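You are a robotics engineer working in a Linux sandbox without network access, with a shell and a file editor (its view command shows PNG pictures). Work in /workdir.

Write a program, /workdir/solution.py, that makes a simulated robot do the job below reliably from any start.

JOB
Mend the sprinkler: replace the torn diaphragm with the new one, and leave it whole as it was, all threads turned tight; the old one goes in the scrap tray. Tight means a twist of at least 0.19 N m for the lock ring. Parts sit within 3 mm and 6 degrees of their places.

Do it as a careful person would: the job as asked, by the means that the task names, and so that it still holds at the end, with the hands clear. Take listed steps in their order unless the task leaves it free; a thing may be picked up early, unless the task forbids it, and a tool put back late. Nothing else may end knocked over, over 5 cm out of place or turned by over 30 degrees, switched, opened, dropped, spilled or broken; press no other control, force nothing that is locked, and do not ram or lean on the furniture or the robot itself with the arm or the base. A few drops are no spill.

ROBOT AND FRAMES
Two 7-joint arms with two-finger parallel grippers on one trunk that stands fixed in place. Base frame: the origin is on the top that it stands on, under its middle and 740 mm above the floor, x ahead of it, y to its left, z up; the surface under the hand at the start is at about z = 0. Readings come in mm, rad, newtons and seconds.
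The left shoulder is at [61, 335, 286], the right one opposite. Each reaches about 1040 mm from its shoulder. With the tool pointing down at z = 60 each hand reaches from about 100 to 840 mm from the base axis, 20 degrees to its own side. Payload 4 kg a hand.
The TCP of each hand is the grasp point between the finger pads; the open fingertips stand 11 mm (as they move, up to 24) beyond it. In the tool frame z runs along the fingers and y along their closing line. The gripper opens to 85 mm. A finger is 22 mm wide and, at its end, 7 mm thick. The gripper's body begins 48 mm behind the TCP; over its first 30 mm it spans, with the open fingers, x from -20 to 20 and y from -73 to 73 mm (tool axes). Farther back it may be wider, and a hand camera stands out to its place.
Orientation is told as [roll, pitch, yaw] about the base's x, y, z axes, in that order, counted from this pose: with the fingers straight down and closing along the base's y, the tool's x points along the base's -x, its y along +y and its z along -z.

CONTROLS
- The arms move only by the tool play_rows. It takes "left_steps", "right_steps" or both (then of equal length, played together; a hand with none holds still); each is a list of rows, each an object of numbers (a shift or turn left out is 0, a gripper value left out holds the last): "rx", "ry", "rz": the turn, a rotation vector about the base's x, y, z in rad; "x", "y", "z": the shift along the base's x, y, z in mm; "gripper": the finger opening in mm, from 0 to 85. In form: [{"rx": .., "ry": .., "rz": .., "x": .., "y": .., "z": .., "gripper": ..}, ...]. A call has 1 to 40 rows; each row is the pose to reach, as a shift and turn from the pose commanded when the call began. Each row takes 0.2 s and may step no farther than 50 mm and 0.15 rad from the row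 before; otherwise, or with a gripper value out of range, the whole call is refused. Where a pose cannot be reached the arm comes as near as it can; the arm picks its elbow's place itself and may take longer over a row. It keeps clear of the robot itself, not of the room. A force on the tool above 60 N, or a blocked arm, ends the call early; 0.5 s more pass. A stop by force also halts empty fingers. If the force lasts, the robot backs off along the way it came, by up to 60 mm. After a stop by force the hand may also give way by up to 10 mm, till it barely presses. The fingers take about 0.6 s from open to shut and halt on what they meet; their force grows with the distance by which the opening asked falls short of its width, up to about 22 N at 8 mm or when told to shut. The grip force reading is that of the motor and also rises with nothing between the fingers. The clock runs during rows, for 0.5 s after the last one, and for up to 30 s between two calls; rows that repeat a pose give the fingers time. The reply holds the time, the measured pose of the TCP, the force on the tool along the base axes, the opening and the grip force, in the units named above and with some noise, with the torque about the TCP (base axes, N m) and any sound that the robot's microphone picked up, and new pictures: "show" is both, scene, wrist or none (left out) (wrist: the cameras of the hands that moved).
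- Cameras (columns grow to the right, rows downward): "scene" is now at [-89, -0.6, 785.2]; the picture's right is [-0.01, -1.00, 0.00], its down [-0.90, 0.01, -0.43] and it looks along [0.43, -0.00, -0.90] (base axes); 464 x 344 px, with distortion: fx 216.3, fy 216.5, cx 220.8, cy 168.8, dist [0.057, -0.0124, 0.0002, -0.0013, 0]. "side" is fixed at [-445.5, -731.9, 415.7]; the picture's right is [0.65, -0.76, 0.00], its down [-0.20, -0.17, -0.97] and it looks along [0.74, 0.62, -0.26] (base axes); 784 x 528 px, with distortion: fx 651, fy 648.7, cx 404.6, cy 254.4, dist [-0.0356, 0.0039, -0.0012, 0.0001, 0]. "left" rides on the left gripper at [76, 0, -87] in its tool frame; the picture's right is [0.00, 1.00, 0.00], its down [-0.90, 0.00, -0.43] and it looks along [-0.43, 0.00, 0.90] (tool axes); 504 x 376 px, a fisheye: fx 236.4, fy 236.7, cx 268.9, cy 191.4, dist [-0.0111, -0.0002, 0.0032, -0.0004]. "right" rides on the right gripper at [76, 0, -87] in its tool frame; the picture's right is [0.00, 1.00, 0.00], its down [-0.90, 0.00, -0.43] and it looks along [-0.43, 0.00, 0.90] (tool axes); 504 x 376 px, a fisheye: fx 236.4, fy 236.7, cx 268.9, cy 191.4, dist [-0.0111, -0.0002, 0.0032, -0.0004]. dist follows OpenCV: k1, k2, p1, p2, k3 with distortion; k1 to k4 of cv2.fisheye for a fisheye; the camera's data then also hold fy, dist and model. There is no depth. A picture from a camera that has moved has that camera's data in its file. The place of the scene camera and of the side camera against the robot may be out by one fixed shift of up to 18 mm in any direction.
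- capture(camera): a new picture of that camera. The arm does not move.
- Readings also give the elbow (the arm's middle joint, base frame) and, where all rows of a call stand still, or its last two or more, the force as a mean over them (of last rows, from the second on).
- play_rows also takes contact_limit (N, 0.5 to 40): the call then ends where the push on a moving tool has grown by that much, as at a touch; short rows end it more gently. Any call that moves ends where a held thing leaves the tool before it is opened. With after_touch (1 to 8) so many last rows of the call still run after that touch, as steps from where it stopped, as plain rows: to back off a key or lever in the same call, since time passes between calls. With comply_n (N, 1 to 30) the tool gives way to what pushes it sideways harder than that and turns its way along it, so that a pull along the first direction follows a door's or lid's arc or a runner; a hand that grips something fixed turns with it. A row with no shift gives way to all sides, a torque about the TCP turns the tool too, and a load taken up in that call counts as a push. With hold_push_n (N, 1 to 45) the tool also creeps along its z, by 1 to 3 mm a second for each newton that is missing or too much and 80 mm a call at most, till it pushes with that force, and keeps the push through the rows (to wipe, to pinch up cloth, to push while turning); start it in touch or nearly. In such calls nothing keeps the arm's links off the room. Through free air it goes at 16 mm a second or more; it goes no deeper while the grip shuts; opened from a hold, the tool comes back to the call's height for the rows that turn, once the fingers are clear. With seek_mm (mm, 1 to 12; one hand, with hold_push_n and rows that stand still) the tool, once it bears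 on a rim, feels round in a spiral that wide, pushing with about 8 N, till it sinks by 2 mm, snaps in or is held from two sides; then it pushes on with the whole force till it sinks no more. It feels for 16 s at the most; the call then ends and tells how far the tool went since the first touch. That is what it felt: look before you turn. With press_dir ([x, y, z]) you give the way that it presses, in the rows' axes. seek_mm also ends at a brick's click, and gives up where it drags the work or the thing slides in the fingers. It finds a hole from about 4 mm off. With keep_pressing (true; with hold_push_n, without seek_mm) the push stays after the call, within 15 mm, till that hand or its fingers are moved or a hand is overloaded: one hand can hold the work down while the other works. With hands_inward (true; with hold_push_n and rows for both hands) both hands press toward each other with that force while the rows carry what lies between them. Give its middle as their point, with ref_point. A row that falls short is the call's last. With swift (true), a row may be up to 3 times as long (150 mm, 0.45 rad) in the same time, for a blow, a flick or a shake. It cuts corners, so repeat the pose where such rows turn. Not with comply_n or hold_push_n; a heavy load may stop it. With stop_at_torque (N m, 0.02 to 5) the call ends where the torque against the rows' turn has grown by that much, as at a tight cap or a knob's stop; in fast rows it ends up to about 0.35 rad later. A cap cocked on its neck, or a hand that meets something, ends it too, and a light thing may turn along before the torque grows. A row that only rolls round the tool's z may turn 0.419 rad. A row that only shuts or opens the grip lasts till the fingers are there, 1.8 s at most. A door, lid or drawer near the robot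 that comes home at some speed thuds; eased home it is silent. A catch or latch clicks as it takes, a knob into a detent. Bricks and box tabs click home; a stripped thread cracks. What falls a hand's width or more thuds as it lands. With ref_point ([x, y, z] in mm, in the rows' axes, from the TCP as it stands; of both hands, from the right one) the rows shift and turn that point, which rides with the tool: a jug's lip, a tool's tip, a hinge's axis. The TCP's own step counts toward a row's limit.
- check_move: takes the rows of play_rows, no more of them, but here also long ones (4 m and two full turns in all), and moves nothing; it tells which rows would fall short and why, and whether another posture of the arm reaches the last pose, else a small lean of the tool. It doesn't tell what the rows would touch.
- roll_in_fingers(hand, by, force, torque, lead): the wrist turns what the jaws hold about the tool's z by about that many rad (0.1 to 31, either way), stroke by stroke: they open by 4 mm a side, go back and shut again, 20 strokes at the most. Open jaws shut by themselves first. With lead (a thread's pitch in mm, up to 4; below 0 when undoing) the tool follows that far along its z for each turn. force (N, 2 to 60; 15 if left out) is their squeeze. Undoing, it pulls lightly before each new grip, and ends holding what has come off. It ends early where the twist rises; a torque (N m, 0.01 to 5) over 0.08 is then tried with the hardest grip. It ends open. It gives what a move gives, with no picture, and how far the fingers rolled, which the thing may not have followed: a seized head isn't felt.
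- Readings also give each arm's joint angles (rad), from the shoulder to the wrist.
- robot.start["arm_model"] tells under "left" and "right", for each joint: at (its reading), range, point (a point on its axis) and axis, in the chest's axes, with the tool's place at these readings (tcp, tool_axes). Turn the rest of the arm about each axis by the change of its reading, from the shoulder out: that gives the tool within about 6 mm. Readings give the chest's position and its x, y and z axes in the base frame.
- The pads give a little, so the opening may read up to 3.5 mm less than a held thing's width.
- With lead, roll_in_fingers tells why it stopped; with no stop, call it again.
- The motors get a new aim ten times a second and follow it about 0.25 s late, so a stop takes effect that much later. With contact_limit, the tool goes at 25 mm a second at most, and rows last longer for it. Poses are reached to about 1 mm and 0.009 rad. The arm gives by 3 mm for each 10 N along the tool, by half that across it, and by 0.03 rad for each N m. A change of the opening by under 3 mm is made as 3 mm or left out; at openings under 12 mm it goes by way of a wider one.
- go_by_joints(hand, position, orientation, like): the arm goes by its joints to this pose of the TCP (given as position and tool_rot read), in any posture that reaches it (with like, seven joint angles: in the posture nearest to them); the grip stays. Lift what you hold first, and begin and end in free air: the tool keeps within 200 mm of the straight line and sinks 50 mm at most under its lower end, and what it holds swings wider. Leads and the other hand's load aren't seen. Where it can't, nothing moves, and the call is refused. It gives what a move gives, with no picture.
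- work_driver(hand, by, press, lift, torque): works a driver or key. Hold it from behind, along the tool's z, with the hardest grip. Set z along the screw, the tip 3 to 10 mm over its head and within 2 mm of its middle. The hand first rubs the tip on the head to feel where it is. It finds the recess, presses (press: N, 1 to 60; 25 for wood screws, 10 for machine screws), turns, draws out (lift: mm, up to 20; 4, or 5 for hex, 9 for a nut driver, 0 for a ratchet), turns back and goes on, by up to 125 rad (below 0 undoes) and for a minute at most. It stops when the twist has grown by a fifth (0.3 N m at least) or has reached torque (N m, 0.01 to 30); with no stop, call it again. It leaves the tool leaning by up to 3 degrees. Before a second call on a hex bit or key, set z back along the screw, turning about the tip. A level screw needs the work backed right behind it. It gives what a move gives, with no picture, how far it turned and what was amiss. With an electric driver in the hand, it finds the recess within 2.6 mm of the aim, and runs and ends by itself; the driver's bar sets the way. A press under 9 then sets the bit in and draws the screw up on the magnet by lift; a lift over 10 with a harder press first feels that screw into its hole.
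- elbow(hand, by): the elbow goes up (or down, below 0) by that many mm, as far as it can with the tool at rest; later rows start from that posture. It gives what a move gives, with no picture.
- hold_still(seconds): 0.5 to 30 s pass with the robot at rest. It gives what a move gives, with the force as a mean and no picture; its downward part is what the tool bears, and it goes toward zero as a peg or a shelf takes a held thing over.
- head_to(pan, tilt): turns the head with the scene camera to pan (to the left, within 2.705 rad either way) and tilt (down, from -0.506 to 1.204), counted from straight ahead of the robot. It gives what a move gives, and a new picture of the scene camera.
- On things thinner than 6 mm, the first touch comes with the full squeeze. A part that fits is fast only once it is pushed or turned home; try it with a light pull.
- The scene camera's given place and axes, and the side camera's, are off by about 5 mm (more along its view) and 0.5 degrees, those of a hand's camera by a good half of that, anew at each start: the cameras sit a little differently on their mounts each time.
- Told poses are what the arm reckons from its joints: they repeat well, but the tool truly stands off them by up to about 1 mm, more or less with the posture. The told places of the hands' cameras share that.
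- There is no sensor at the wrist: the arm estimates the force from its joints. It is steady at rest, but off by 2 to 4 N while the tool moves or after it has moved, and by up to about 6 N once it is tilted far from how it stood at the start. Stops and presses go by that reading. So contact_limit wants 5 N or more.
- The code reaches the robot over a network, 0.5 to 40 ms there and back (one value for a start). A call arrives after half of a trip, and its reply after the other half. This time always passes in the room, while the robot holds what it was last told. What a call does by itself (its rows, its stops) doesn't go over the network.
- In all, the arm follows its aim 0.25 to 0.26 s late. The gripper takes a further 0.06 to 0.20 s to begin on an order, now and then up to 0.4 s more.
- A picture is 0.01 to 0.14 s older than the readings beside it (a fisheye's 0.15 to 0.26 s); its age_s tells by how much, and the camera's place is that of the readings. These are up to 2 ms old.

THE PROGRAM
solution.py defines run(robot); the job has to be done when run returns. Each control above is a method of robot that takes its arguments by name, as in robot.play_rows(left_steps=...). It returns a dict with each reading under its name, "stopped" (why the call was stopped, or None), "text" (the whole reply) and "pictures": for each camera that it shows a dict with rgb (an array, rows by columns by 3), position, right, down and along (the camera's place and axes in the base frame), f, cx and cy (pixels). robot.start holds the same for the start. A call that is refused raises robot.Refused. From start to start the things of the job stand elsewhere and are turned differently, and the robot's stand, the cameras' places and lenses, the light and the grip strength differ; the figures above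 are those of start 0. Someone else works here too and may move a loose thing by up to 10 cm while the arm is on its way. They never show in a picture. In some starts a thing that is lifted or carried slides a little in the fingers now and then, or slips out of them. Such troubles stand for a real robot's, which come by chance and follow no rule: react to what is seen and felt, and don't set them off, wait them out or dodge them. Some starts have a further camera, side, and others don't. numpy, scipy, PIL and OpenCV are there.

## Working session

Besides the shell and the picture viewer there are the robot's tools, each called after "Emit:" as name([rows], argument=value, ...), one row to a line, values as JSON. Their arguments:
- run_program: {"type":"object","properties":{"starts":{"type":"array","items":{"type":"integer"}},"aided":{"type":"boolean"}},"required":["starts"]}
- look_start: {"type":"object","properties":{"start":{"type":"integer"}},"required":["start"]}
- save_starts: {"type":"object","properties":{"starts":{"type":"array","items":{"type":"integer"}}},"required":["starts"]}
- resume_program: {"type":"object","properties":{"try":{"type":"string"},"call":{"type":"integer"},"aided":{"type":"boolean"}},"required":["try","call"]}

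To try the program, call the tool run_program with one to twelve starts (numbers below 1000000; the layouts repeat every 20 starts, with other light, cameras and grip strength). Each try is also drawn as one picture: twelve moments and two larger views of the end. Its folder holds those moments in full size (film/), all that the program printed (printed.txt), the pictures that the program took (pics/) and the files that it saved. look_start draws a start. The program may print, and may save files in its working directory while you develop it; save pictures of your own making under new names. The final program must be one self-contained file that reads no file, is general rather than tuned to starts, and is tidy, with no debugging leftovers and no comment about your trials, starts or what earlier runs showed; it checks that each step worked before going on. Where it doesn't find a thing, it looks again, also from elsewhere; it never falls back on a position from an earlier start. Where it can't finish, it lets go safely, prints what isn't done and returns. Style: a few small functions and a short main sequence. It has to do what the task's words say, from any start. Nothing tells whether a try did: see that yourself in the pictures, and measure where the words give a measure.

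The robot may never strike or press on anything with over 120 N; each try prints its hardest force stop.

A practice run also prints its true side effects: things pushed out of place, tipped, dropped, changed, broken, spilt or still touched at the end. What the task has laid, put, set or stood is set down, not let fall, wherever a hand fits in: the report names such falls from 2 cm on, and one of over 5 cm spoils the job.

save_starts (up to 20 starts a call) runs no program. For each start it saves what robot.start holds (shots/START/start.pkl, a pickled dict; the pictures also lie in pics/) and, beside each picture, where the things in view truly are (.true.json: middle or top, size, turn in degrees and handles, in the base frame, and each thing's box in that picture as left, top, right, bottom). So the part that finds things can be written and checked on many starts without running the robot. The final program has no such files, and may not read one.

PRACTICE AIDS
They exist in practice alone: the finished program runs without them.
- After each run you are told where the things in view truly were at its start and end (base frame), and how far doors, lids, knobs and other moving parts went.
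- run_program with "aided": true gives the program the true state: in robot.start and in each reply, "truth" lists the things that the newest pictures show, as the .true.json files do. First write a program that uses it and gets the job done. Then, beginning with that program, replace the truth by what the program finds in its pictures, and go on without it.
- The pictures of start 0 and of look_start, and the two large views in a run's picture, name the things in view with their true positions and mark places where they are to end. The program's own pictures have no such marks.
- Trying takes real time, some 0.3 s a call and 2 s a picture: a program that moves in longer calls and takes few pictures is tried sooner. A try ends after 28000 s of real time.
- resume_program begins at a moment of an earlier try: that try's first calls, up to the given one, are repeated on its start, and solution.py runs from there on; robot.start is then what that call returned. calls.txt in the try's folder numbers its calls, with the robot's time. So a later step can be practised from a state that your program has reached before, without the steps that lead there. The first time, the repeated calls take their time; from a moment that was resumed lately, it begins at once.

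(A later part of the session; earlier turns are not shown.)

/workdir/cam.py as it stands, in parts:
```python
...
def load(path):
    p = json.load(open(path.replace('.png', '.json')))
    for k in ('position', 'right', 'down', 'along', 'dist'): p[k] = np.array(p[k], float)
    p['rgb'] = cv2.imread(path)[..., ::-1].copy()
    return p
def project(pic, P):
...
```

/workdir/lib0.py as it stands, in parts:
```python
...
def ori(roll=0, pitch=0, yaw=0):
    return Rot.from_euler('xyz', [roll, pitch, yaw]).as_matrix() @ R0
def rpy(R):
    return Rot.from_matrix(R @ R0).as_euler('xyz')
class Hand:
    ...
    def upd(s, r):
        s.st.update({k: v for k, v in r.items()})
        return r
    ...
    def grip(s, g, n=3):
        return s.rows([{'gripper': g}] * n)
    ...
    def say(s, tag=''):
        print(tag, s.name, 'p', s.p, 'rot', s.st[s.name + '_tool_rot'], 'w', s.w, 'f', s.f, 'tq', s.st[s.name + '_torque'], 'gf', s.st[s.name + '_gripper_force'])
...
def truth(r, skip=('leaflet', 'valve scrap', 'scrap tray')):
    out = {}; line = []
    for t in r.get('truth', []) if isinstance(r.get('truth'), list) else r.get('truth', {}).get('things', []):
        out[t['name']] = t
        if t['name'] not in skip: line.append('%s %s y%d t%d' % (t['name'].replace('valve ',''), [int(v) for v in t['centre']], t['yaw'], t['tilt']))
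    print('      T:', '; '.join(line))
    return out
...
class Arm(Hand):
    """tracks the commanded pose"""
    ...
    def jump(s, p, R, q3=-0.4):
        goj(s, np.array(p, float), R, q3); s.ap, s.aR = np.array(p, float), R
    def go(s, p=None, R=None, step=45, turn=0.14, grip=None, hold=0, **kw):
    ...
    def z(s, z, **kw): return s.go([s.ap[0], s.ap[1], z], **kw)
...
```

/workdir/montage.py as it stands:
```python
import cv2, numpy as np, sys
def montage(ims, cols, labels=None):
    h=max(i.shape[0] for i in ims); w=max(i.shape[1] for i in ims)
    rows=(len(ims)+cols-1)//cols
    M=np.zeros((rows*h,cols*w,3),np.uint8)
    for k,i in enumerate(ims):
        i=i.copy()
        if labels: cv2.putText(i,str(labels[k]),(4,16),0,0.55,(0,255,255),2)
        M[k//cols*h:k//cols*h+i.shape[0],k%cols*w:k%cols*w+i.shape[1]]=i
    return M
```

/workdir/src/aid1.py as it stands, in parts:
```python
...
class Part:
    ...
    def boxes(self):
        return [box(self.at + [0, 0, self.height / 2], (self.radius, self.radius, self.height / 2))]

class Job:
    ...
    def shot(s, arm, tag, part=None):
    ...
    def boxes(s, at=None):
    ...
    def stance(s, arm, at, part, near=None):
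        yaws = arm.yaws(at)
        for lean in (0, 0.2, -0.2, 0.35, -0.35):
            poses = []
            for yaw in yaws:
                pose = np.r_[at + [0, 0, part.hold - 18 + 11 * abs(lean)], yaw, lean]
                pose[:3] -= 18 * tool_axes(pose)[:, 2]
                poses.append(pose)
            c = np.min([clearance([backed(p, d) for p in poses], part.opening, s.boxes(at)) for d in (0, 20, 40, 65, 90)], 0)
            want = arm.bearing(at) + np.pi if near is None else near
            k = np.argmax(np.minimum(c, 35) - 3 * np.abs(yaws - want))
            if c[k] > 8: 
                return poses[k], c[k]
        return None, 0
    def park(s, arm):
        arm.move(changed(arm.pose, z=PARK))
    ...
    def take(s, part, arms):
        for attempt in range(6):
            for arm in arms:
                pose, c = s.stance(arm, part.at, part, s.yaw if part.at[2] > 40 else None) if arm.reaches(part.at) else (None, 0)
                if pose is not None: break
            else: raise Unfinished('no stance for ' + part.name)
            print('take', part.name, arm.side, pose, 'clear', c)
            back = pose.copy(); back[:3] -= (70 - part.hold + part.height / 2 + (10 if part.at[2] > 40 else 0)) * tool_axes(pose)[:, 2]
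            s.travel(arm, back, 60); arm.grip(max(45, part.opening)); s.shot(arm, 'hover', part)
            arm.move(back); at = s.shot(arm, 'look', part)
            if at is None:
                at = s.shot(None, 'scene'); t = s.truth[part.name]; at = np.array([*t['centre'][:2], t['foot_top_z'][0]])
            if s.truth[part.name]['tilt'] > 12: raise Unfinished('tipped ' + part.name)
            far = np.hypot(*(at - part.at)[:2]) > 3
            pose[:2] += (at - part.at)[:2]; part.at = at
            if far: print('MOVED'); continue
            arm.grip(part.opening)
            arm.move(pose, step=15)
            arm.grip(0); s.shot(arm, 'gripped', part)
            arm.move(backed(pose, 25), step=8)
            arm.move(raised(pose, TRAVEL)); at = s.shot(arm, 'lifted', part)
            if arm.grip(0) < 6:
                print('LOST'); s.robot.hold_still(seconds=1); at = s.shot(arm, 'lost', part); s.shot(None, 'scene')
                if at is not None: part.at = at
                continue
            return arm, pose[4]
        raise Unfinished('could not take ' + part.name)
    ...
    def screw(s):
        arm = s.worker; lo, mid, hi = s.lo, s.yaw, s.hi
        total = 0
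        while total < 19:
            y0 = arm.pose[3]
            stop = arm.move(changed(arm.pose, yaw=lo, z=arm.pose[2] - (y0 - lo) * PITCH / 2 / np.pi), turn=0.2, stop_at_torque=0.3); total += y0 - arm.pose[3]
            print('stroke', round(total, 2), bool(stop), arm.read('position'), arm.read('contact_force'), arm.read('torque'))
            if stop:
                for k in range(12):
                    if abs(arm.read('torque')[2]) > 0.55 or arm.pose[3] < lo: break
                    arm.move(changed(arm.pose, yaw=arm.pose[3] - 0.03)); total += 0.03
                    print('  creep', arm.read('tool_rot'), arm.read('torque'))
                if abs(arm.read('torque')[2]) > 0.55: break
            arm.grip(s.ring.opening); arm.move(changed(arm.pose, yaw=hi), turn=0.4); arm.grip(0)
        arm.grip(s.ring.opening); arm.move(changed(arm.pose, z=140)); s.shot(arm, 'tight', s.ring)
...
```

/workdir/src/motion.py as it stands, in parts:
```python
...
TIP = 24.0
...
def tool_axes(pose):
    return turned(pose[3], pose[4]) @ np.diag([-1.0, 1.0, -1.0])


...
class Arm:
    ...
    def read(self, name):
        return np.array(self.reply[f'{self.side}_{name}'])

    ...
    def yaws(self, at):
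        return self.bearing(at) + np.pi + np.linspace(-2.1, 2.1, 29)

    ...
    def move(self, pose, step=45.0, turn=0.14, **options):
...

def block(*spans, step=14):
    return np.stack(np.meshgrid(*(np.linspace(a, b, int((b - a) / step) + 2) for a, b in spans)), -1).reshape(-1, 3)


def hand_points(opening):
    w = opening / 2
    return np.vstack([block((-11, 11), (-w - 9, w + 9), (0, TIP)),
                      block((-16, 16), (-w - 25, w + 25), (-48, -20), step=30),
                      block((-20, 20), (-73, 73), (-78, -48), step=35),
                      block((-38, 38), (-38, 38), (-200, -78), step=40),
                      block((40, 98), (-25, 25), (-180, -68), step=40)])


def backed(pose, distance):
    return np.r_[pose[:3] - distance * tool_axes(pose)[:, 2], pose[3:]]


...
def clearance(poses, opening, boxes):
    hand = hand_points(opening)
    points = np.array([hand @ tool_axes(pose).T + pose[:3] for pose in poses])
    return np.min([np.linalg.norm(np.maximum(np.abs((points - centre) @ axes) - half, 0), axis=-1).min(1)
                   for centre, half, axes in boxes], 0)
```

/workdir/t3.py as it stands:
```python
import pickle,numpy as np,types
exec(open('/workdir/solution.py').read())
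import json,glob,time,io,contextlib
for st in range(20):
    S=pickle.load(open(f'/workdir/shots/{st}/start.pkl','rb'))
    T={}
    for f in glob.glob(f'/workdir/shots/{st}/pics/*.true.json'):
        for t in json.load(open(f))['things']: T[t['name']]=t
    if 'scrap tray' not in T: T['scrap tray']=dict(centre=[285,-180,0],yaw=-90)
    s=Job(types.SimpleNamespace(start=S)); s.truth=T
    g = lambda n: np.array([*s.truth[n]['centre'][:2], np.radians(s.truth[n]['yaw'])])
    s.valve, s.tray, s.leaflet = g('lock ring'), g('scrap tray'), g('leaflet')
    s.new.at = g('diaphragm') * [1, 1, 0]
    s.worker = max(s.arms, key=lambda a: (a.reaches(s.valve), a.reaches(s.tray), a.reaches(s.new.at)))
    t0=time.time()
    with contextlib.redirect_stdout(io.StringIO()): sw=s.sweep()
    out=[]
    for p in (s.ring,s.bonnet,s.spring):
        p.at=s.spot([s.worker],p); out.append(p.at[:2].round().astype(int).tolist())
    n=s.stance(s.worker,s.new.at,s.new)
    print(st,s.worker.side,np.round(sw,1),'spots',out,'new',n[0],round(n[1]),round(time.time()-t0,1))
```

```bash
cd /workdir && sed -i 's/return self.bearing(at) + np.pi + np.linspace(-2.1, 2.1, 29)/return self.bearing(at) + np.pi + 0.3 * self.model["axis"][0][2] + np.linspace(-2.4, 2.4, 33)/' src/motion.py && cat src/motion.py src/aid1.py > solution.py && cat > t4.py <<'E'
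import pickle,numpy as np,types
exec(open('/workdir/solution.py').read())
import json,glob
np.set_printoptions(linewidth=200)
st=12
S=pickle.load(open(f'/workdir/shots/{st}/start.pkl','rb'))
T={}
for f in glob.glob(f'/workdir/shots/{st}/pics/*.true.json'):
    for t in json.load(open(f))['things']: T[t['name']]=t
s=Job(types.SimpleNamespace(start=S)); s.truth=T
g = lambda n: np.array([*s.truth[n]['centre'][:2], np.radians(s.truth[n]['yaw'])])
s.valve, s.tray, s.leaflet = g('lock ring'), g('scrap tray'), g('leaflet')
at=s.new.at = g('diaphragm') * [1, 1, 0]; part=s.new
for arm in s.arms:
  yaws=arm.yaws(at); print(yaws.round(1))
  for lean in (0,0.2,-0.2,0.35,-0.35,0.5,-0.5):
    poses=[]
    for yaw in yaws:
        pose = np.r_[at + [0, 0, part.hold - 18 + 11 * abs(lean)], yaw, lean]
        pose[:3] -= 18 * tool_axes(pose)[:, 2]; poses.append(pose)
    c = np.min([clearance([backed(p, d) for p in poses], part.opening, s.boxes(at)) for d in (0, 20, 40, 65, 90)], 0)
    print(lean,c.round().astype(int))
E
python3 t4.py
```

```text
[-1.  -0.9 -0.7 -0.6 -0.4 -0.3 -0.1  0.   0.2  0.3  0.5  0.6  0.8  0.9  1.1  1.2  1.4  1.5  1.7  1.8  2.   2.1  2.3  2.4  2.6  2.7  2.9  3.   3.2  3.3  3.5  3.6  3.8]
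0 [0 0 0 0 0 0 0 0 0 0 0 0 0 0 0 0 0 0 0 0 0 0 0 0 0 0 0 0 0 0 0 0 0]
0.2 [0 0 0 0 0 0 0 0 0 0 0 0 0 0 0 0 0 0 0 0 0 0 0 0 0 0 0 0 0 0 0 0 0]
-0.2 [0 0 0 0 0 0 0 0 0 0 0 0 0 0 0 0 0 0 0 0 0 2 5 0 0 0 0 0 0 0 0 0 0]
0.35 [4 1 0 1 4 4 4 4 4 4 3 1 0 0 0 0 0 0 0 0 0 0 0 0 0 0 0 0 0 0 0 0 0]
-0.35 [0 0 0 0 0 0 0 0 0 0 0 0 0 0 0 0 0 0 0 0 7 6 2 0 0 0 0 0 0 0 0 0 0]
0.5 [3 2 0 0 0 0 0 3 3 3 2 0 1 0 0 0 0 0 0 0 0 0 0 0 0 0 0 0 0 0 0 0 0]
-0.5 [0 0 0 0 0 0 0 0 0 0 0 0 0 0 0 0 0 0 0 7 2 2 0 0 0 0 0 0 0 0 0 0 0]
[2.5 2.6 2.8 2.9 3.1 3.2 3.4 3.5 3.7 3.8 4.  4.1 4.3 4.4 4.6 4.7 4.9 5.  5.2 5.3 5.5 5.6 5.8 5.9 6.1 6.2 6.4 6.5 6.7 6.8 7.  7.1 7.3]
0 [0 0 0 0 0 0 0 0 0 0 0 0 0 0 0 0 0 0 0 0 0 0 0 0 0 0 0 0 0 0 0 0 0]
0.2 [0 0 0 0 0 0 0 0 0 0 0 0 0 0 0 0 0 0 0 0 0 0 0 0 0 0 0 0 0 0 0 0 0]
-0.2 [0 0 0 0 0 0 0 0 0 0 0 0 0 0 0 0 0 0 0 0 0 0 0 0 0 0 0 0 0 0 0 0 0]
0.35 [0 0 0 0 0 0 0 0 0 0 0 0 0 0 0 0 0 0 2 3 0 1 4 4 4 4 4 4 4 2 0 0 0]
-0.35 [0 0 0 0 0 0 0 0 0 0 0 0 0 0 0 0 0 0 0 0 0 0 0 0 0 0 0 0 0 0 0 0 0]
0.5 [0 0 0 0 0 0 0 0 0 0 0 0 0 0 0 0 2 5 0 3 0 0 0 0 0 3 3 3 4 0 0 2 0]
-0.5 [0 0 0 0 0 0 0 0 0 0 0 0 0 0 0 0 0 0 0 0 0 0 0 0 0 0 0 0 0 0 0 0 0]
```

```bash
cd /workdir && cat > e12.py <<'E'
def run(robot):
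    st = dict(robot.start)
    L, H = Arm(robot, 'left', st), Arm(robot, 'right', st)
    L.z(400); H.z(400)
    L.jump([330, 100, 330], ori(0, 0, np.pi))
    R = ori(1.75, 0, 0)
    R = Rot.from_rotvec([np.pi / 2, 0, 0]).as_matrix() @ ori(0, 0, np.pi / 2)
    print(R)
    H.upd(robot.go_by_joints(hand='right', position=[330, -130, 450], orientation=[float(v) for v in rpy(R)]))
    H.say()
    out = []
    for g in (24, 76):
        L.grip(g)
        for yaw in (np.pi, np.pi / 2):
            L.go(R=ori(0, 0, yaw), hold=2)
            out.append(dict(g=g, yaw=yaw, p=L.p, pic=robot.capture(camera='right')['pictures']['right']))
    pickle.dump(out, open('hand.pkl', 'wb'))
E
cat lib0.py e12.py > solution.py
```

```text
(no output)
```

Emit:
run_program(starts=[1], aided=true)

```text
start 1: the program ran to its end; ended at 32 s after 14 calls; force stops 0; side effects: none; picture: runs/015_start1/film.png
truly, at the start (base frame, mm): diaphragm middle [171.0, -133.0, 11.0], turned -86.0 degrees; valve bonnet middle [260.0, 120.0, 80.0], turned -90.0 degrees; lock ring middle [260.0, 120.0, 60.0], turned -90.0 degrees; valve scrap top [385.0, -80.0, 4.0], turned -90.0 degrees; leaflet middle [604.0, 216.0, 133.0], turned -87.0 degrees; scrap tray middle [385.0, -80.0, 11.0], turned -90.0 degrees
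truly, at the end (base frame, mm): diaphragm middle [171.0, -133.0, 11.0], turned -86.0 degrees; valve bonnet middle [260.0, 120.0, 80.0], turned -90.0 degrees; lock ring middle [260.0, 120.0, 60.0], turned -90.0 degrees; valve scrap top [385.0, -80.0, 4.0], turned -90.0 degrees; scrap tray middle [385.0, -80.0, 11.0], turned -90.0 degrees; leaflet middle [604.0, 216.0, 133.0], turned -87.0 degrees
goj left [330. 100. 330.] err [ 0.   0.  -0.2] dq [ 0.07 -0.    0.08  0.   -0.01  0.    0.02] q [ 0.421  0.129 -0.321  1.655  0.04   1.367 -0.744] t 8.0 []
[[-2.22044605e-16 -1.00000000e+00  0.00000000e+00]
 [-2.22044605e-16  4.93038066e-32  1.00000000e+00]
 [-1.00000000e+00  2.22044605e-16 -2.22044605e-16]]
 right p [ 329.8 -130.7  449.8] rot [1.401, -1.567, 0.173] w 85.1 f [-0.5  0.2 -1. ] tq [0.31, 0.1, -0.24] gf 0.1
```

```bash
cd /workdir && ls runs/015_start1 && python3 - <<'E'
import pickle,numpy as np,cv2
from cam import *
from montage import montage
out=pickle.load(open('runs/015_start1/hand.pkl','rb')) if __import__('os').path.exists('runs/015_start1/hand.pkl') else None
ims=[]
for o in out:
    pic=o['pic']
    for k in ('position','right','down','along','dist'): pic[k]=np.array(pic[k],float)
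    xs=np.arange(-120,120,0.75); zs=np.arange(220,-40,-0.75)
    X,Z=np.meshgrid(xs,zs)
    P=np.stack([X+o['p'][0],np.full_like(X,o['p'][1]),Z+o['p'][2]],-1)
    uv=project(pic,P).astype(np.float32)
    im=cv2.remap(pic['rgb'],uv[...,0],uv[...,1],cv2.INTER_CUBIC)[...,::-1].copy()
    im=(255*(im/255.)**0.6).astype(np.uint8)
    for v in range(-100,101,20):
        c=int((v+120)/0.75); cv2.line(im,(c,0),(c,im.shape[0]),(0,0,255) if v==0 else (0,200,255),1) if v%40==0 else None
    for v in range(-40,220,40):
        r=int((220-v)/0.75); cv2.line(im,(0,r),(im.shape[1],r),(0,0,255) if v==0 else (0,200,255),1)
    ims.append(im)
print(pic['position'])
cv2.imwrite('v/m.png',montage(ims,4))
E
```

```text
calls.txt
film
film.png
hand.pkl
pics
printed.txt
solution.py
[ 329.4 -217.8  373.6]
```

View /workdir/v/m.png

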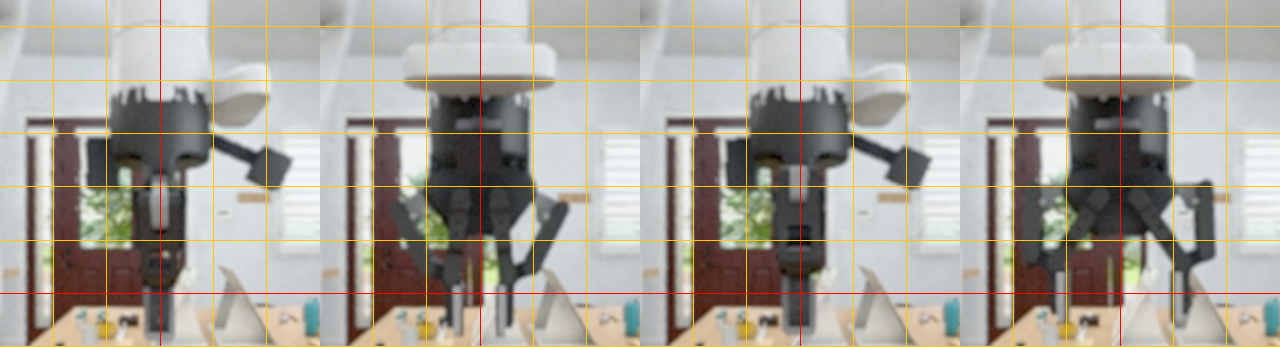

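```bash
cd /workdir && python3 - <<'E'
import pickle,numpy as np,cv2,glob
from cam import *
from montage import montage
out=pickle.load(open('runs/015_start1/hand.pkl','rb'))
ims=[]
for o in out[:2]:
    pic=o['pic']
    for k in ('position','right','down','along','dist'): pic[k]=np.array(pic[k],float)
    u,v=project(pic,o['p']+[0,0,80]).astype(int)
    im=pic['rgb'][::-1,::-1,::-1] if 0 else pic['rgb'][...,::-1]
    c=im[max(v-90,0):v+90,u-90:u+90]
    ims.append(cv2.resize((255*(c/255.)**0.55).astype(np.uint8),None,fx=2.5,fy=2.5,interpolation=cv2.INTER_CUBIC))
print(sorted(glob.glob('runs/014_start18/pics/*.png')))
p=load(sorted(glob.glob('runs/014_start18/pics/*left.png'))[-3]); print(p['position'])
ims.append(p['rgb'][...,::-1])
cv2.imwrite('v/m.png',montage(ims,3))
E
```

```text
['runs/014_start18/pics/000_left.png', 'runs/014_start18/pics/000_right.png', 'runs/014_start18/pics/000_scene.png', 'runs/014_start18/pics/000_side.png', 'runs/014_start18/pics/007_scene.png', 'runs/014_start18/pics/011_left.png', 'runs/014_start18/pics/013_left.png', 'runs/014_start18/pics/073_left.png']
[204.4 -29.3 286.1]
```

View /workdir/v/m.png

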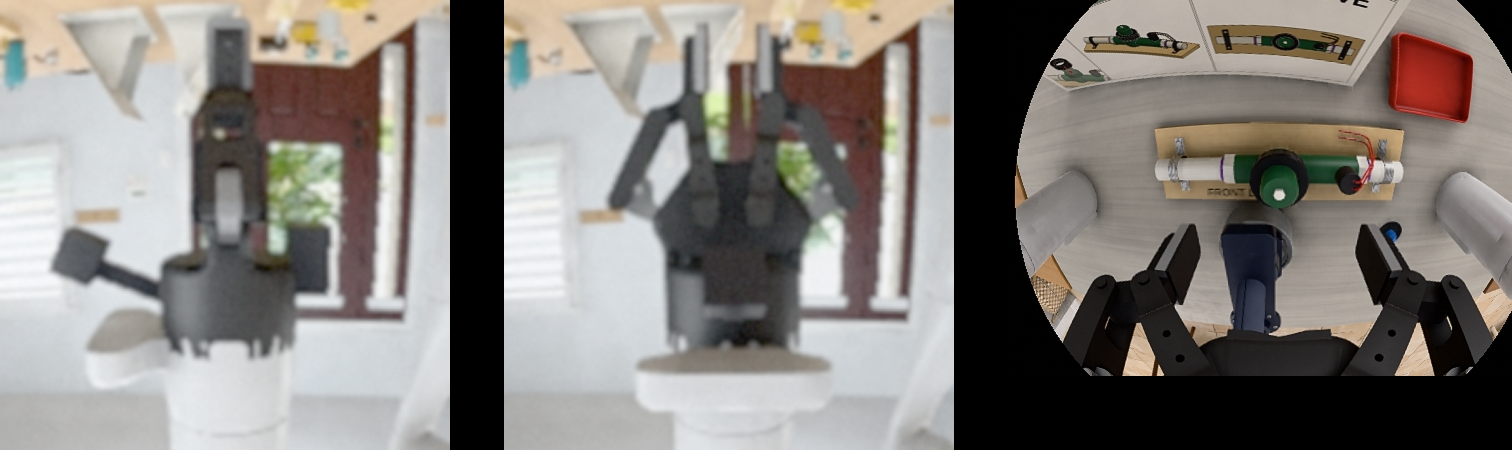

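```bash
cd /workdir && python3 - <<'E'
m=open('src/motion.py').read()
i=m.index("    return np.vstack([block((-11, 11)"); j=m.index("def backed")
m=m[:i]+'''    return np.vstack([block((-11, 11), (-w - 9, w + 9), (-10, TIP), step=20),
                      block((-16, 16), (-w - 30, w + 30), (-35, -12)),
                      block((-20, 20), (-73, 73), (-95, -45)),
                      block((-38, 38), (-38, 38), (-200, -95)),
                      block((-57, -38), (-18, 18), (-115, -78)),
                      block((60, 98), (-20, 20), (-115, -76)),
                      block((38, 85), (-50, 50), (-172, -125))])


'''+m[j:]
m=m.replace("def block(*spans, step=14)","def block(*spans, step=35)")
open('src/motion.py','w').write(m)
E
cat src/motion.py src/aid1.py > solution.py; python3 t4.py; python3 t3.py
```

```text
[-1.  -0.9 -0.7 -0.6 -0.4 -0.3 -0.1  0.   0.2  0.3  0.5  0.6  0.8  0.9  1.1  1.2  1.4  1.5  1.7  1.8  2.   2.1  2.3  2.4  2.6  2.7  2.9  3.   3.2  3.3  3.5  3.6  3.8]
0 [0 0 0 0 0 0 0 0 0 0 0 0 0 0 0 0 0 0 0 0 0 0 0 0 0 0 0 0 0 0 0 0 0]
0.2 [2 2 2 2 0 1 1 0 0 2 0 0 0 0 0 0 0 0 0 0 0 0 0 0 0 0 0 0 0 0 0 0 0]
-0.2 [0 0 0 0 0 0 0 0 0 0 0 0 0 0 0 0 0 0 0 0 0 0 0 0 0 0 0 0 0 0 0 0 0]
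0.35 [6 2 0 3 6 8 6 0 0 2 0 3 0 0 0 0 0 0 0 0 0 0 0 0 0 0 0 0 0 0 0 0 0]
-0.35 [0 0 0 0 0 0 0 0 0 0 0 0 0 0 0 0 0 0 0 0 6 6 2 0 0 0 0 0 0 0 0 0 0]
0.5 [3 1 0 0 0 0 0 0 0 0 0 0 0 0 0 0 0 0 0 0 0 0 0 0 0 0 0 0 0 0 0 0 0]
-0.5 [0 0 0 0 0 0 0 0 0 0 0 0 0 0 0 0 0 0 0 5 3 4 1 0 0 0 0 0 0 0 0 0 0]
[2.5 2.6 2.8 2.9 3.1 3.2 3.4 3.5 3.7 3.8 4.  4.1 4.3 4.4 4.6 4.7 4.9 5.  5.2 5.3 5.5 5.6 5.8 5.9 6.1 6.2 6.4 6.5 6.7 6.8 7.  7.1 7.3]
0 [0 0 0 0 0 0 0 0 0 0 0 0 0 0 0 0 0 0 0 0 0 0 0 0 0 0 0 0 0 0 0 0 0]
0.2 [0 0 0 0 0 0 0 0 0 0 0 0 0 0 0 0 0 0 2 2 2 2 0 0 1 0 0 2 2 0 0 0 0]
-0.2 [0 0 0 0 0 0 0 0 0 0 0 0 0 0 0 0 0 0 0 0 0 0 0 0 0 0 0 0 0 0 0 0 0]
0.35 [0 0 0 0 0 0 0 0 0 0 0 0 0 0 0 0 0 2 7 3 0 1 7 8 8 0 0 0 0 1 1 0 0]
-0.35 [0 0 0 0 0 0 0 0 0 0 0 0 0 0 0 0 0 0 0 0 0 0 0 0 0 0 0 0 0 0 0 0 0]
0.5 [0 0 0 0 0 0 0 0 0 0 0 0 0 0 0 0 1 5 0 2 0 0 0 0 0 0 0 0 0 0 0 0 0]
-0.5 [0 0 0 0 0 0 0 0 0 0 0 0 0 0 0 0 0 0 0 0 0 0 0 0 0 0 0 0 0 0 0 0 0]
0 left [-0.8  0.8  2. ] spots [[406, -166], [214, -302], [330, -283]] new [ 126.   -205.     29.5     3.64    0.  ] 13 1.2
1 left [0.4 2.  3.2] spots [[368, 146], [157, 49], [387, 29]] new [ 171.   -133.     29.5     1.81    0.  ] 48 0.3
2 left [-0.8  0.8  2. ] spots [[272, 29], [291, 146], [195, -224]] new [  45.   -194.     29.5    -1.01    0.  ] 18 0.4
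3 right [2.  4.2 4.8] spots [[464, 146], [464, -68], [349, 146]] new [230.   127.    29.5    5.11   0.  ] 35 0.5
4 left [1.1 2.  4. ] spots [[368, 146], [368, 29], [349, 263]] new [116.15 -22.54  32.26  -0.09   0.35] 15 0.3
5 left [0.4 2.  3.2] spots [[426, 68], [195, 49], [406, 185]] new [200.   -81.    29.5    2.65   0.  ] 39 0.2
6 right [2.8 4.8 5.7] spots [[272, 127], [272, 244], [214, 341]] new [155.   -85.    29.5    4.19   0.  ] 10 0.6
7 left [-0.8  1.3  2.1] spots [[272, 68], [330, 166], [272, -49]] new [ 108.   -150.     29.5     0.47    0.  ] 33 0.2
8 left [1.3 1.9 4.2] spots [[368, 107], [157, -29], [349, 224]] new [375.   -18.    29.5    1.56   0.  ] 24 0.3
9 left [1.6 2.  4.4] spots [[195, 49], [426, 185], [253, -127]] new [130.   -79.    29.5    1.74   0.  ] 25 0.8
10 left [0.9 1.9 3.7] spots [[368, 107], [368, -10], [157, -29]] new [ 200.   -131.     29.5     0.97    0.  ] 29 0.8
11 right [2.8 4.8 5.7] spots [[272, 127], [272, 244], [272, 10]] new [  94.   -198.     29.5     4.01    0.  ] 17 0.3
12 left [0.7 1.7 3.5] spots [[99, -146], [214, -205], [310, 107]] new None 0 0.4
13 left [1.3 1.8 4.2] spots [[330, 166], [330, -68], [118, -88]] new [305.    40.    29.5    2.12   0.  ] 15 3.0
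14 left [1.6 2.  4.4] spots [[368, 263], [157, 49], [387, 29]] new [402.   147.    29.5    2.65   0.  ] 48 0.6
15 left [0.4 2.  3.2] spots [[368, 146], [157, 49], [387, 29]] new [ 158.   -123.     29.5     1.78    0.  ] 47 0.3
16 left [3.1 3.2 3.8] spots [[234, 29], [214, -302], [349, 263]] new [  39.   -170.     29.5     0.48    0.  ] 21 1.4
17 right [2.3 4.7 5.2] spots [[99, 166], [310, 107], [176, -49]] new [311.   225.    29.5    4.29   0.  ] 25 1.9
18 left [2.3 2.9 3.2] spots [[349, -224], [483, -127], [502, -10]] new [  -5.   -208.     29.5    -0.35    0.  ] 11 4.3
19 left [1.3 1.8 4.2] spots [[214, -224], [310, 10], [426, -127]] new [ 134.   -149.     29.5     3.22    0.  ] 36 3.7
```

```bash
cd /workdir && python3 - <<'E'
a=open('src/aid1.py').read()
a=a.replace("""        for lean in (0, 0.2, -0.2, 0.35, -0.35):
            poses = []""","""        best = None, 0
        for lean in (0, 0.2, -0.2, 0.35, -0.35):
            poses = []""")
a=a.replace("""                return poses[k], c[k]
        return None, 0""","""                return poses[k], c[k]
            if c[k] > max(3, best[1]): best = poses[k], c[k]
        return best""")
a=a.replace("np.minimum(c, 35) - 3 * np.abs(yaws - want)","np.minimum(c, 35) + 5 * np.minimum(c, 10) - 3 * np.abs(yaws - want)")
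a=a.replace("arm.move(pose, step=15)\n            arm.grip(0); s.shot(arm, 'gripped'","arm.move(pose, step=5, contact_limit=10)\n            arm.grip(0); s.shot(arm, 'gripped'")
open('src/aid1.py','w').write(a)
E
cat src/motion.py src/aid1.py > solution.py
```

```text
(no output)
```

Emit:
run_program(starts=[5,12], aided=true)

```text
start 5: the program ran to its end; ended at 29 s after 14 calls; force stops 0; side effects: none; picture: runs/016_start5/film.png
truly, at the start (base frame, mm): diaphragm middle [200.0, -81.0, 11.0], turned -101.0 degrees; valve bonnet middle [310.0, 70.0, 80.0], turned -90.0 degrees; lock ring middle [310.0, 70.0, 60.0], turned -90.0 degrees; valve scrap top [435.0, -130.0, 4.0], turned -90.0 degrees; leaflet middle [628.0, 159.0, 133.0], turned -87.0 degrees; scrap tray middle [435.0, -130.0, 11.0], turned -90.0 degrees
truly, at the end (base frame, mm): diaphragm middle [200.0, -81.0, 11.0], turned -101.0 degrees; valve bonnet middle [310.0, 70.0, 80.0], turned -90.0 degrees; lock ring middle [310.0, 70.0, 60.0], turned -90.0 degrees; valve scrap top [435.0, -130.0, 4.0], turned -90.0 degrees; scrap tray middle [435.0, -130.0, 11.0], turned -90.0 degrees; leaflet middle [628.0, 159.0, 133.0], turned -87.0 degrees
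sweep 0.3865891593351405 2.0365891593351404 3.23658915933514 [106. 107. 111. 107. 105. 105. 107. 105. 105. 108. 113. 119. 124. 127. 121. 115. 110. 107. 106. 108. 107. 106. 108. 110. 107. 105. 106. 107. 105. 105. 108.
 113. 119.]
  1 hover    lock ring      foot [310.  70.  50.] rel [   0.5    0.4 -114.9] tilt 0 yaw -90.0 w 85.1 t 28.7
UNFINISHED row 1 steps farther than a row can; nothing moved

start 12: the program ran to its end; ended at 30 s after 14 calls; force stops 0; side effects: none; picture: runs/016_start12/film.png
truly, at the start (base frame, mm): diaphragm middle [96.0, -23.0, 11.0], turned -164.0 degrees; valve bonnet middle [210.0, 20.0, 80.0], turned -90.0 degrees; lock ring middle [210.0, 20.0, 60.0], turned -90.0 degrees; valve scrap top [335.0, -180.0, 4.0], turned -90.0 degrees; leaflet middle [449.0, 121.0, 133.0], turned -96.0 degrees; scrap tray middle [335.0, -180.0, 11.0], turned -90.0 degrees
truly, at the end (base frame, mm): diaphragm middle [96.0, -23.0, 11.0], turned -164.0 degrees; valve bonnet middle [210.0, 20.0, 80.0], turned -90.0 degrees; lock ring middle [210.0, 20.0, 60.0], turned -90.0 degrees; valve scrap top [335.0, -180.0, 4.0], turned -90.0 degrees; leaflet middle [449.0, 121.0, 133.0], turned -96.0 degrees; scrap tray middle [335.0, -180.0, 11.0], turned -90.0 degrees
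sweep 0.6714576528755303 1.7214576528755303 3.5214576528755304 [60. 59. 51. 48. 49. 49. 48. 49. 52. 57. 65. 66. 61. 56. 54. 53. 54. 54. 53. 54. 56. 60. 65. 70. 76. 82. 85. 84. 84. 83. 78. 72. 66.]
  1 hover    lock ring      foot [210.  20.  50.] rel [   0.2    0.  -115. ] tilt 0 yaw -90.0 w 85.3 t 29.7
UNFINISHED row 1 steps farther than a row can; nothing moved
```

```bash
cd /workdir && sed -i 's/, turn=0\.[0-9]*)/)/; s/, turn=0\.2, stop/, stop/' src/aid1.py && grep -n "turn=" src/aid1.py; cat src/motion.py src/aid1.py > solution.py
```

```text
(no output)
```

Emit:
run_program(starts=[5,12], aided=true)

```text
start 5: the program ran to its end; ended at 420 s after 318 calls; force stops 0; side effects: none; picture: runs/017_start5/film.png
truly, at the start (base frame, mm): diaphragm middle [200.0, -81.0, 11.0], turned -101.0 degrees; valve bonnet middle [310.0, 70.0, 80.0], turned -90.0 degrees; lock ring middle [310.0, 70.0, 60.0], turned -90.0 degrees; valve scrap top [435.0, -130.0, 4.0], turned -90.0 degrees; leaflet middle [628.0, 159.0, 133.0], turned -87.0 degrees; scrap tray middle [435.0, -130.0, 11.0], turned -90.0 degrees
truly, at the end (base frame, mm): diaphragm middle [310.0, 69.0, 69.0], turned -137.0 degrees; valve bonnet middle [310.0, 70.0, 80.0], turned -90.0 degrees; lock ring middle [310.0, 70.0, 60.0], turned -51.0 degrees; torn diaphragm middle [435.0, -130.0, 15.0], turned -78.0 degrees; valve scrap top [435.0, -130.0, 4.0], turned -90.0 degrees
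.5  0. ] [-0.06 -0.11  0.05]
stroke 10.2 False [310.   70.2  74.8] [ 0.3  0.8 -0.4] [-0.07  0.13 -0.08]
   NOTE play 364.2 [309.8  69.7  74.4] ['stopped in row 13 (left hand): the torque grew by the amount asked; the commanded pose is now the measured one']
stroke 11.78 True [309.8  69.7  74.4] [1.1 1.1 0.2] [-0.1   0.22 -0.02]
  creep [0.   0.   1.63] [-0.18  0.27  0.07]
  creep [0.  0.  1.6] [ 0.14 -0.1  -0.01]
  creep [0.   0.   1.57] [-0.02 -0.28  0.06]
  creep [0.   0.   1.54] [ 0.09  0.02 -0.08]
  creep [0.   0.   1.51] [-0.05 -0.08 -0.07]
  creep [0.   0.   1.48] [0.14 0.06 0.05]
  creep [0.   0.   1.45] [ 0.1   0.04 -0.03]
  creep [0.   0.   1.42] [0.   0.16 0.02]
  creep [0.   0.   1.39] [0.11 0.06 0.11]
  creep [0.   0.   1.36] [ 0.1  -0.05  0.1 ]
  creep [0.   0.   1.33] [-0.04 -0.15 -0.04]
  creep [0.  0.  1.3] [-0.09 -0.09  0.11]
   NOTE play 379.8 [310.2  70.   74.7] ['stopped in row 3 (left hand): the torque grew by the amount asked; the commanded pose is now the measured one']
stroke 12.35 True [310.2  70.   74.7] [-0.7 -0.1  0.3] [ 0.26 -0.16 -0.14]
  creep [0.   0.01 3.  ] [-0.06  0.08 -0.01]
  creep [0.   0.01 2.97] [ 0.28  0.09 -0.04]
  creep [0.   0.01 2.94] [0.34 0.15 0.03]
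  creep [0.   0.01 2.91] [-0.05  0.04  0.03]
  creep [0.   0.01 2.88] [-0.17  0.08  0.06]
  creep [0.   0.01 2.84] [0.18 0.03 0.  ]
  creep [0.   0.01 2.82] [ 0.23 -0.08 -0.06]
  creep [0.   0.01 2.78] [ 0.33  0.   -0.02]
  creep [0.   0.01 2.76] [ 0.3  -0.06  0.17]
  creep [0.   0.01 2.73] [0.04 0.03 0.04]
  creep [0.   0.01 2.69] [-0.21  0.3  -0.04]
  creep [0.   0.01 2.67] [-0.04 -0.12 -0.13]
   NOTE play 397.6 [310.   70.3  73.6] ['stopped in row 21 (left hand): the torque grew by the amount asked; the commanded pose is now the measured one']
stroke 15.54 True [310.   70.3  73.6] [-0.8 -0.1  0.1] [-0.01 -0.27 -0.24]
  creep [0.  0.  0.4] [ 0.12 -0.16  0.26]
   NOTE play 406.7 [310.   70.2  73.3] ['stopped in row 2 (left hand): the torque grew by the amount asked; the commanded pose is now the measured one']
stroke 15.6 True [310.   70.2  73.3] [-0.4  0.7  1.8] [-0.06 -0.18 -0.14]
  creep [-0.    0.   -3.09] [-0.06 -0.11  0.4 ]
  creep [-0.    0.   -3.12] [ 0.18 -0.01  0.33]
  creep [-0.    0.    3.14] [0.16 0.12 0.34]
  creep [-0.    0.    3.11] [0.07 0.13 0.38]
  creep [-0.    0.    3.09] [-0.14 -0.03  0.54]
  creep [-0.    0.    3.07] [ 0.04 -0.1   1.06]
 69 tight    lock ring      foot [310.  70.  50.] rel [  0.4  -0.3 -90.9] tilt 0 yaw -51.0 w 76.0 t 412.9

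start 12: the program ran to its end; ended at 450 s after 320 calls; force stops 0; side effects: none; picture: runs/017_start12/film.png
truly, at the start (base frame, mm): diaphragm middle [96.0, -23.0, 11.0], turned -164.0 degrees; valve bonnet middle [210.0, 20.0, 80.0], turned -90.0 degrees; lock ring middle [210.0, 20.0, 60.0], turned -90.0 degrees; valve scrap top [335.0, -180.0, 4.0], turned -90.0 degrees; leaflet middle [449.0, 121.0, 133.0], turned -96.0 degrees; scrap tray middle [335.0, -180.0, 11.0], turned -90.0 degrees
truly, at the end (base frame, mm): diaphragm middle [210.0, 19.0, 69.0], turned -47.0 degrees; valve bonnet middle [210.0, 19.0, 80.0], turned -90.0 degrees; lock ring middle [210.0, 20.0, 60.0], turned -51.0 degrees; torn diaphragm middle [335.0, -180.0, 15.0], turned -72.0 degrees; valve scrap top [335.0, -181.0, 4.0], turned -90.0 degrees
oot [210.  19.  96.] rel [  0.2  -1.  -35. ] tilt 0 yaw -90.0 w 35.7 t 327.1
   touch at -0.5 [-0.7  0.5 -0.8]
 68 down     valve bonnet   foot [210.  20.  61.] rel [ -0.3  -0.1 -34.5] tilt 0 yaw -90.0 w 35.7 t 330.6
 69 left     valve bonnet   foot [210.  20.  61.] rel [  0.1   0.4 -99.3] tilt 0 yaw -90.0 w 56.5 t 332.8
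take lock ring left [ 100.   -146.     22.      0.45    0.  ] clear 38.058896322690565
 70 hover    lock ring      foot [ 100. -146.    0.] rel [   0.2    0.3 -165.1] tilt 0 yaw 57.0 w 76.4 t 338.6
 71 look     lock ring      foot [ 100. -146.    0.] rel [  0.    0.3 -80.7] tilt 0 yaw 57.0 w 76.4 t 339.6
 72 gripped  lock ring      foot [ 100. -146.    0.] rel [ -0.3   0.1 -22.1] tilt 0 yaw 57.0 w 59.2 t 345.0
 73 lifted   lock ring      foot [  99. -146.  142.] rel [ -0.6   0.  -22.2] tilt 0 yaw 57.0 w 59.2 t 348.2
put lock ring left [210.    20.    80.     1.72   0.  ] clear 61.605684470032486
 74 carried  lock ring      foot [210.  20. 143.] rel [  0.1  -0.2 -21.8] tilt 0 yaw 130.0 w 59.2 t 354.0
 75 above    lock ring      foot [209.  19.  93.] rel [ -0.3  -0.6 -22. ] tilt 0 yaw 130.0 w 59.2 t 356.0
   touch at -0.20000000000000284 [-0.8  0.2 -0.5]
 76 down     lock ring      foot [210.  20.  58.] rel [ -0.1  -0.5 -21.8] tilt 0 yaw 130.0 w 59.2 t 359.3
stroke 1.05 False [210.6  20.2  79.5] [ 2.6  3.6 -3.6] [-0.15  0.02  0.  ]
stroke 3.9 False [210.3  20.2  78.5] [ 2.3  3.7 -3.1] [-0.2  -0.01  0.11]
stroke 6.75 False [210.4  20.3  77.1] [ 2.6  2.1 -2. ] [-0.02  0.05 -0.08]
stroke 9.6 False [210.3  20.3  75.5] [ 3.1  2.1 -1.8] [-0.03  0.13 -0.06]
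stroke 12.45 False [210.2  19.9  74.2] [ 0.2 -0.9 -1.4] [ 0.05 -0.09 -0.15]
stroke 15.3 False [210.3  20.   72.6] [0.5 1.6 0. ] [-0.24  0.01  0.02]
   NOTE play 433.3 [209.9  19.7  73. ] ['stopped in row 3 (left hand): the torque grew by the amount asked; the commanded pose is now the measured one']
stroke 15.49 True [209.9  19.7  73. ] [-0.2  1.2 -0.9] [-0.32  0.07 -0.3 ]
  creep [-0.01  0.   -2.96] [-0.39  0.1   0.21]
  creep [-0.01  0.   -3.  ] [-0.11  0.16  0.22]
  creep [-0.01  0.   -3.02] [-0.05  0.23  0.29]
  creep [-0.01  0.   -3.05] [-0.07  0.08  0.27]
  creep [-0.01  0.   -3.08] [ 0.04 -0.08  0.29]
  creep [-0.01  0.   -3.11] [-0.19 -0.09  0.21]
  creep [-0.01  0.    3.14] [ 0.04 -0.03  0.22]
  creep [-0.01  0.    3.12] [0.2  0.09 0.39]
  creep [-0.01  0.    3.1 ] [0.03 0.02 1.04]
 77 tight    lock ring      foot [210.  20.  50.] rel [  0.5  -0.3 -90.3] tilt 0 yaw -51.0 w 75.6 t 442.0
```

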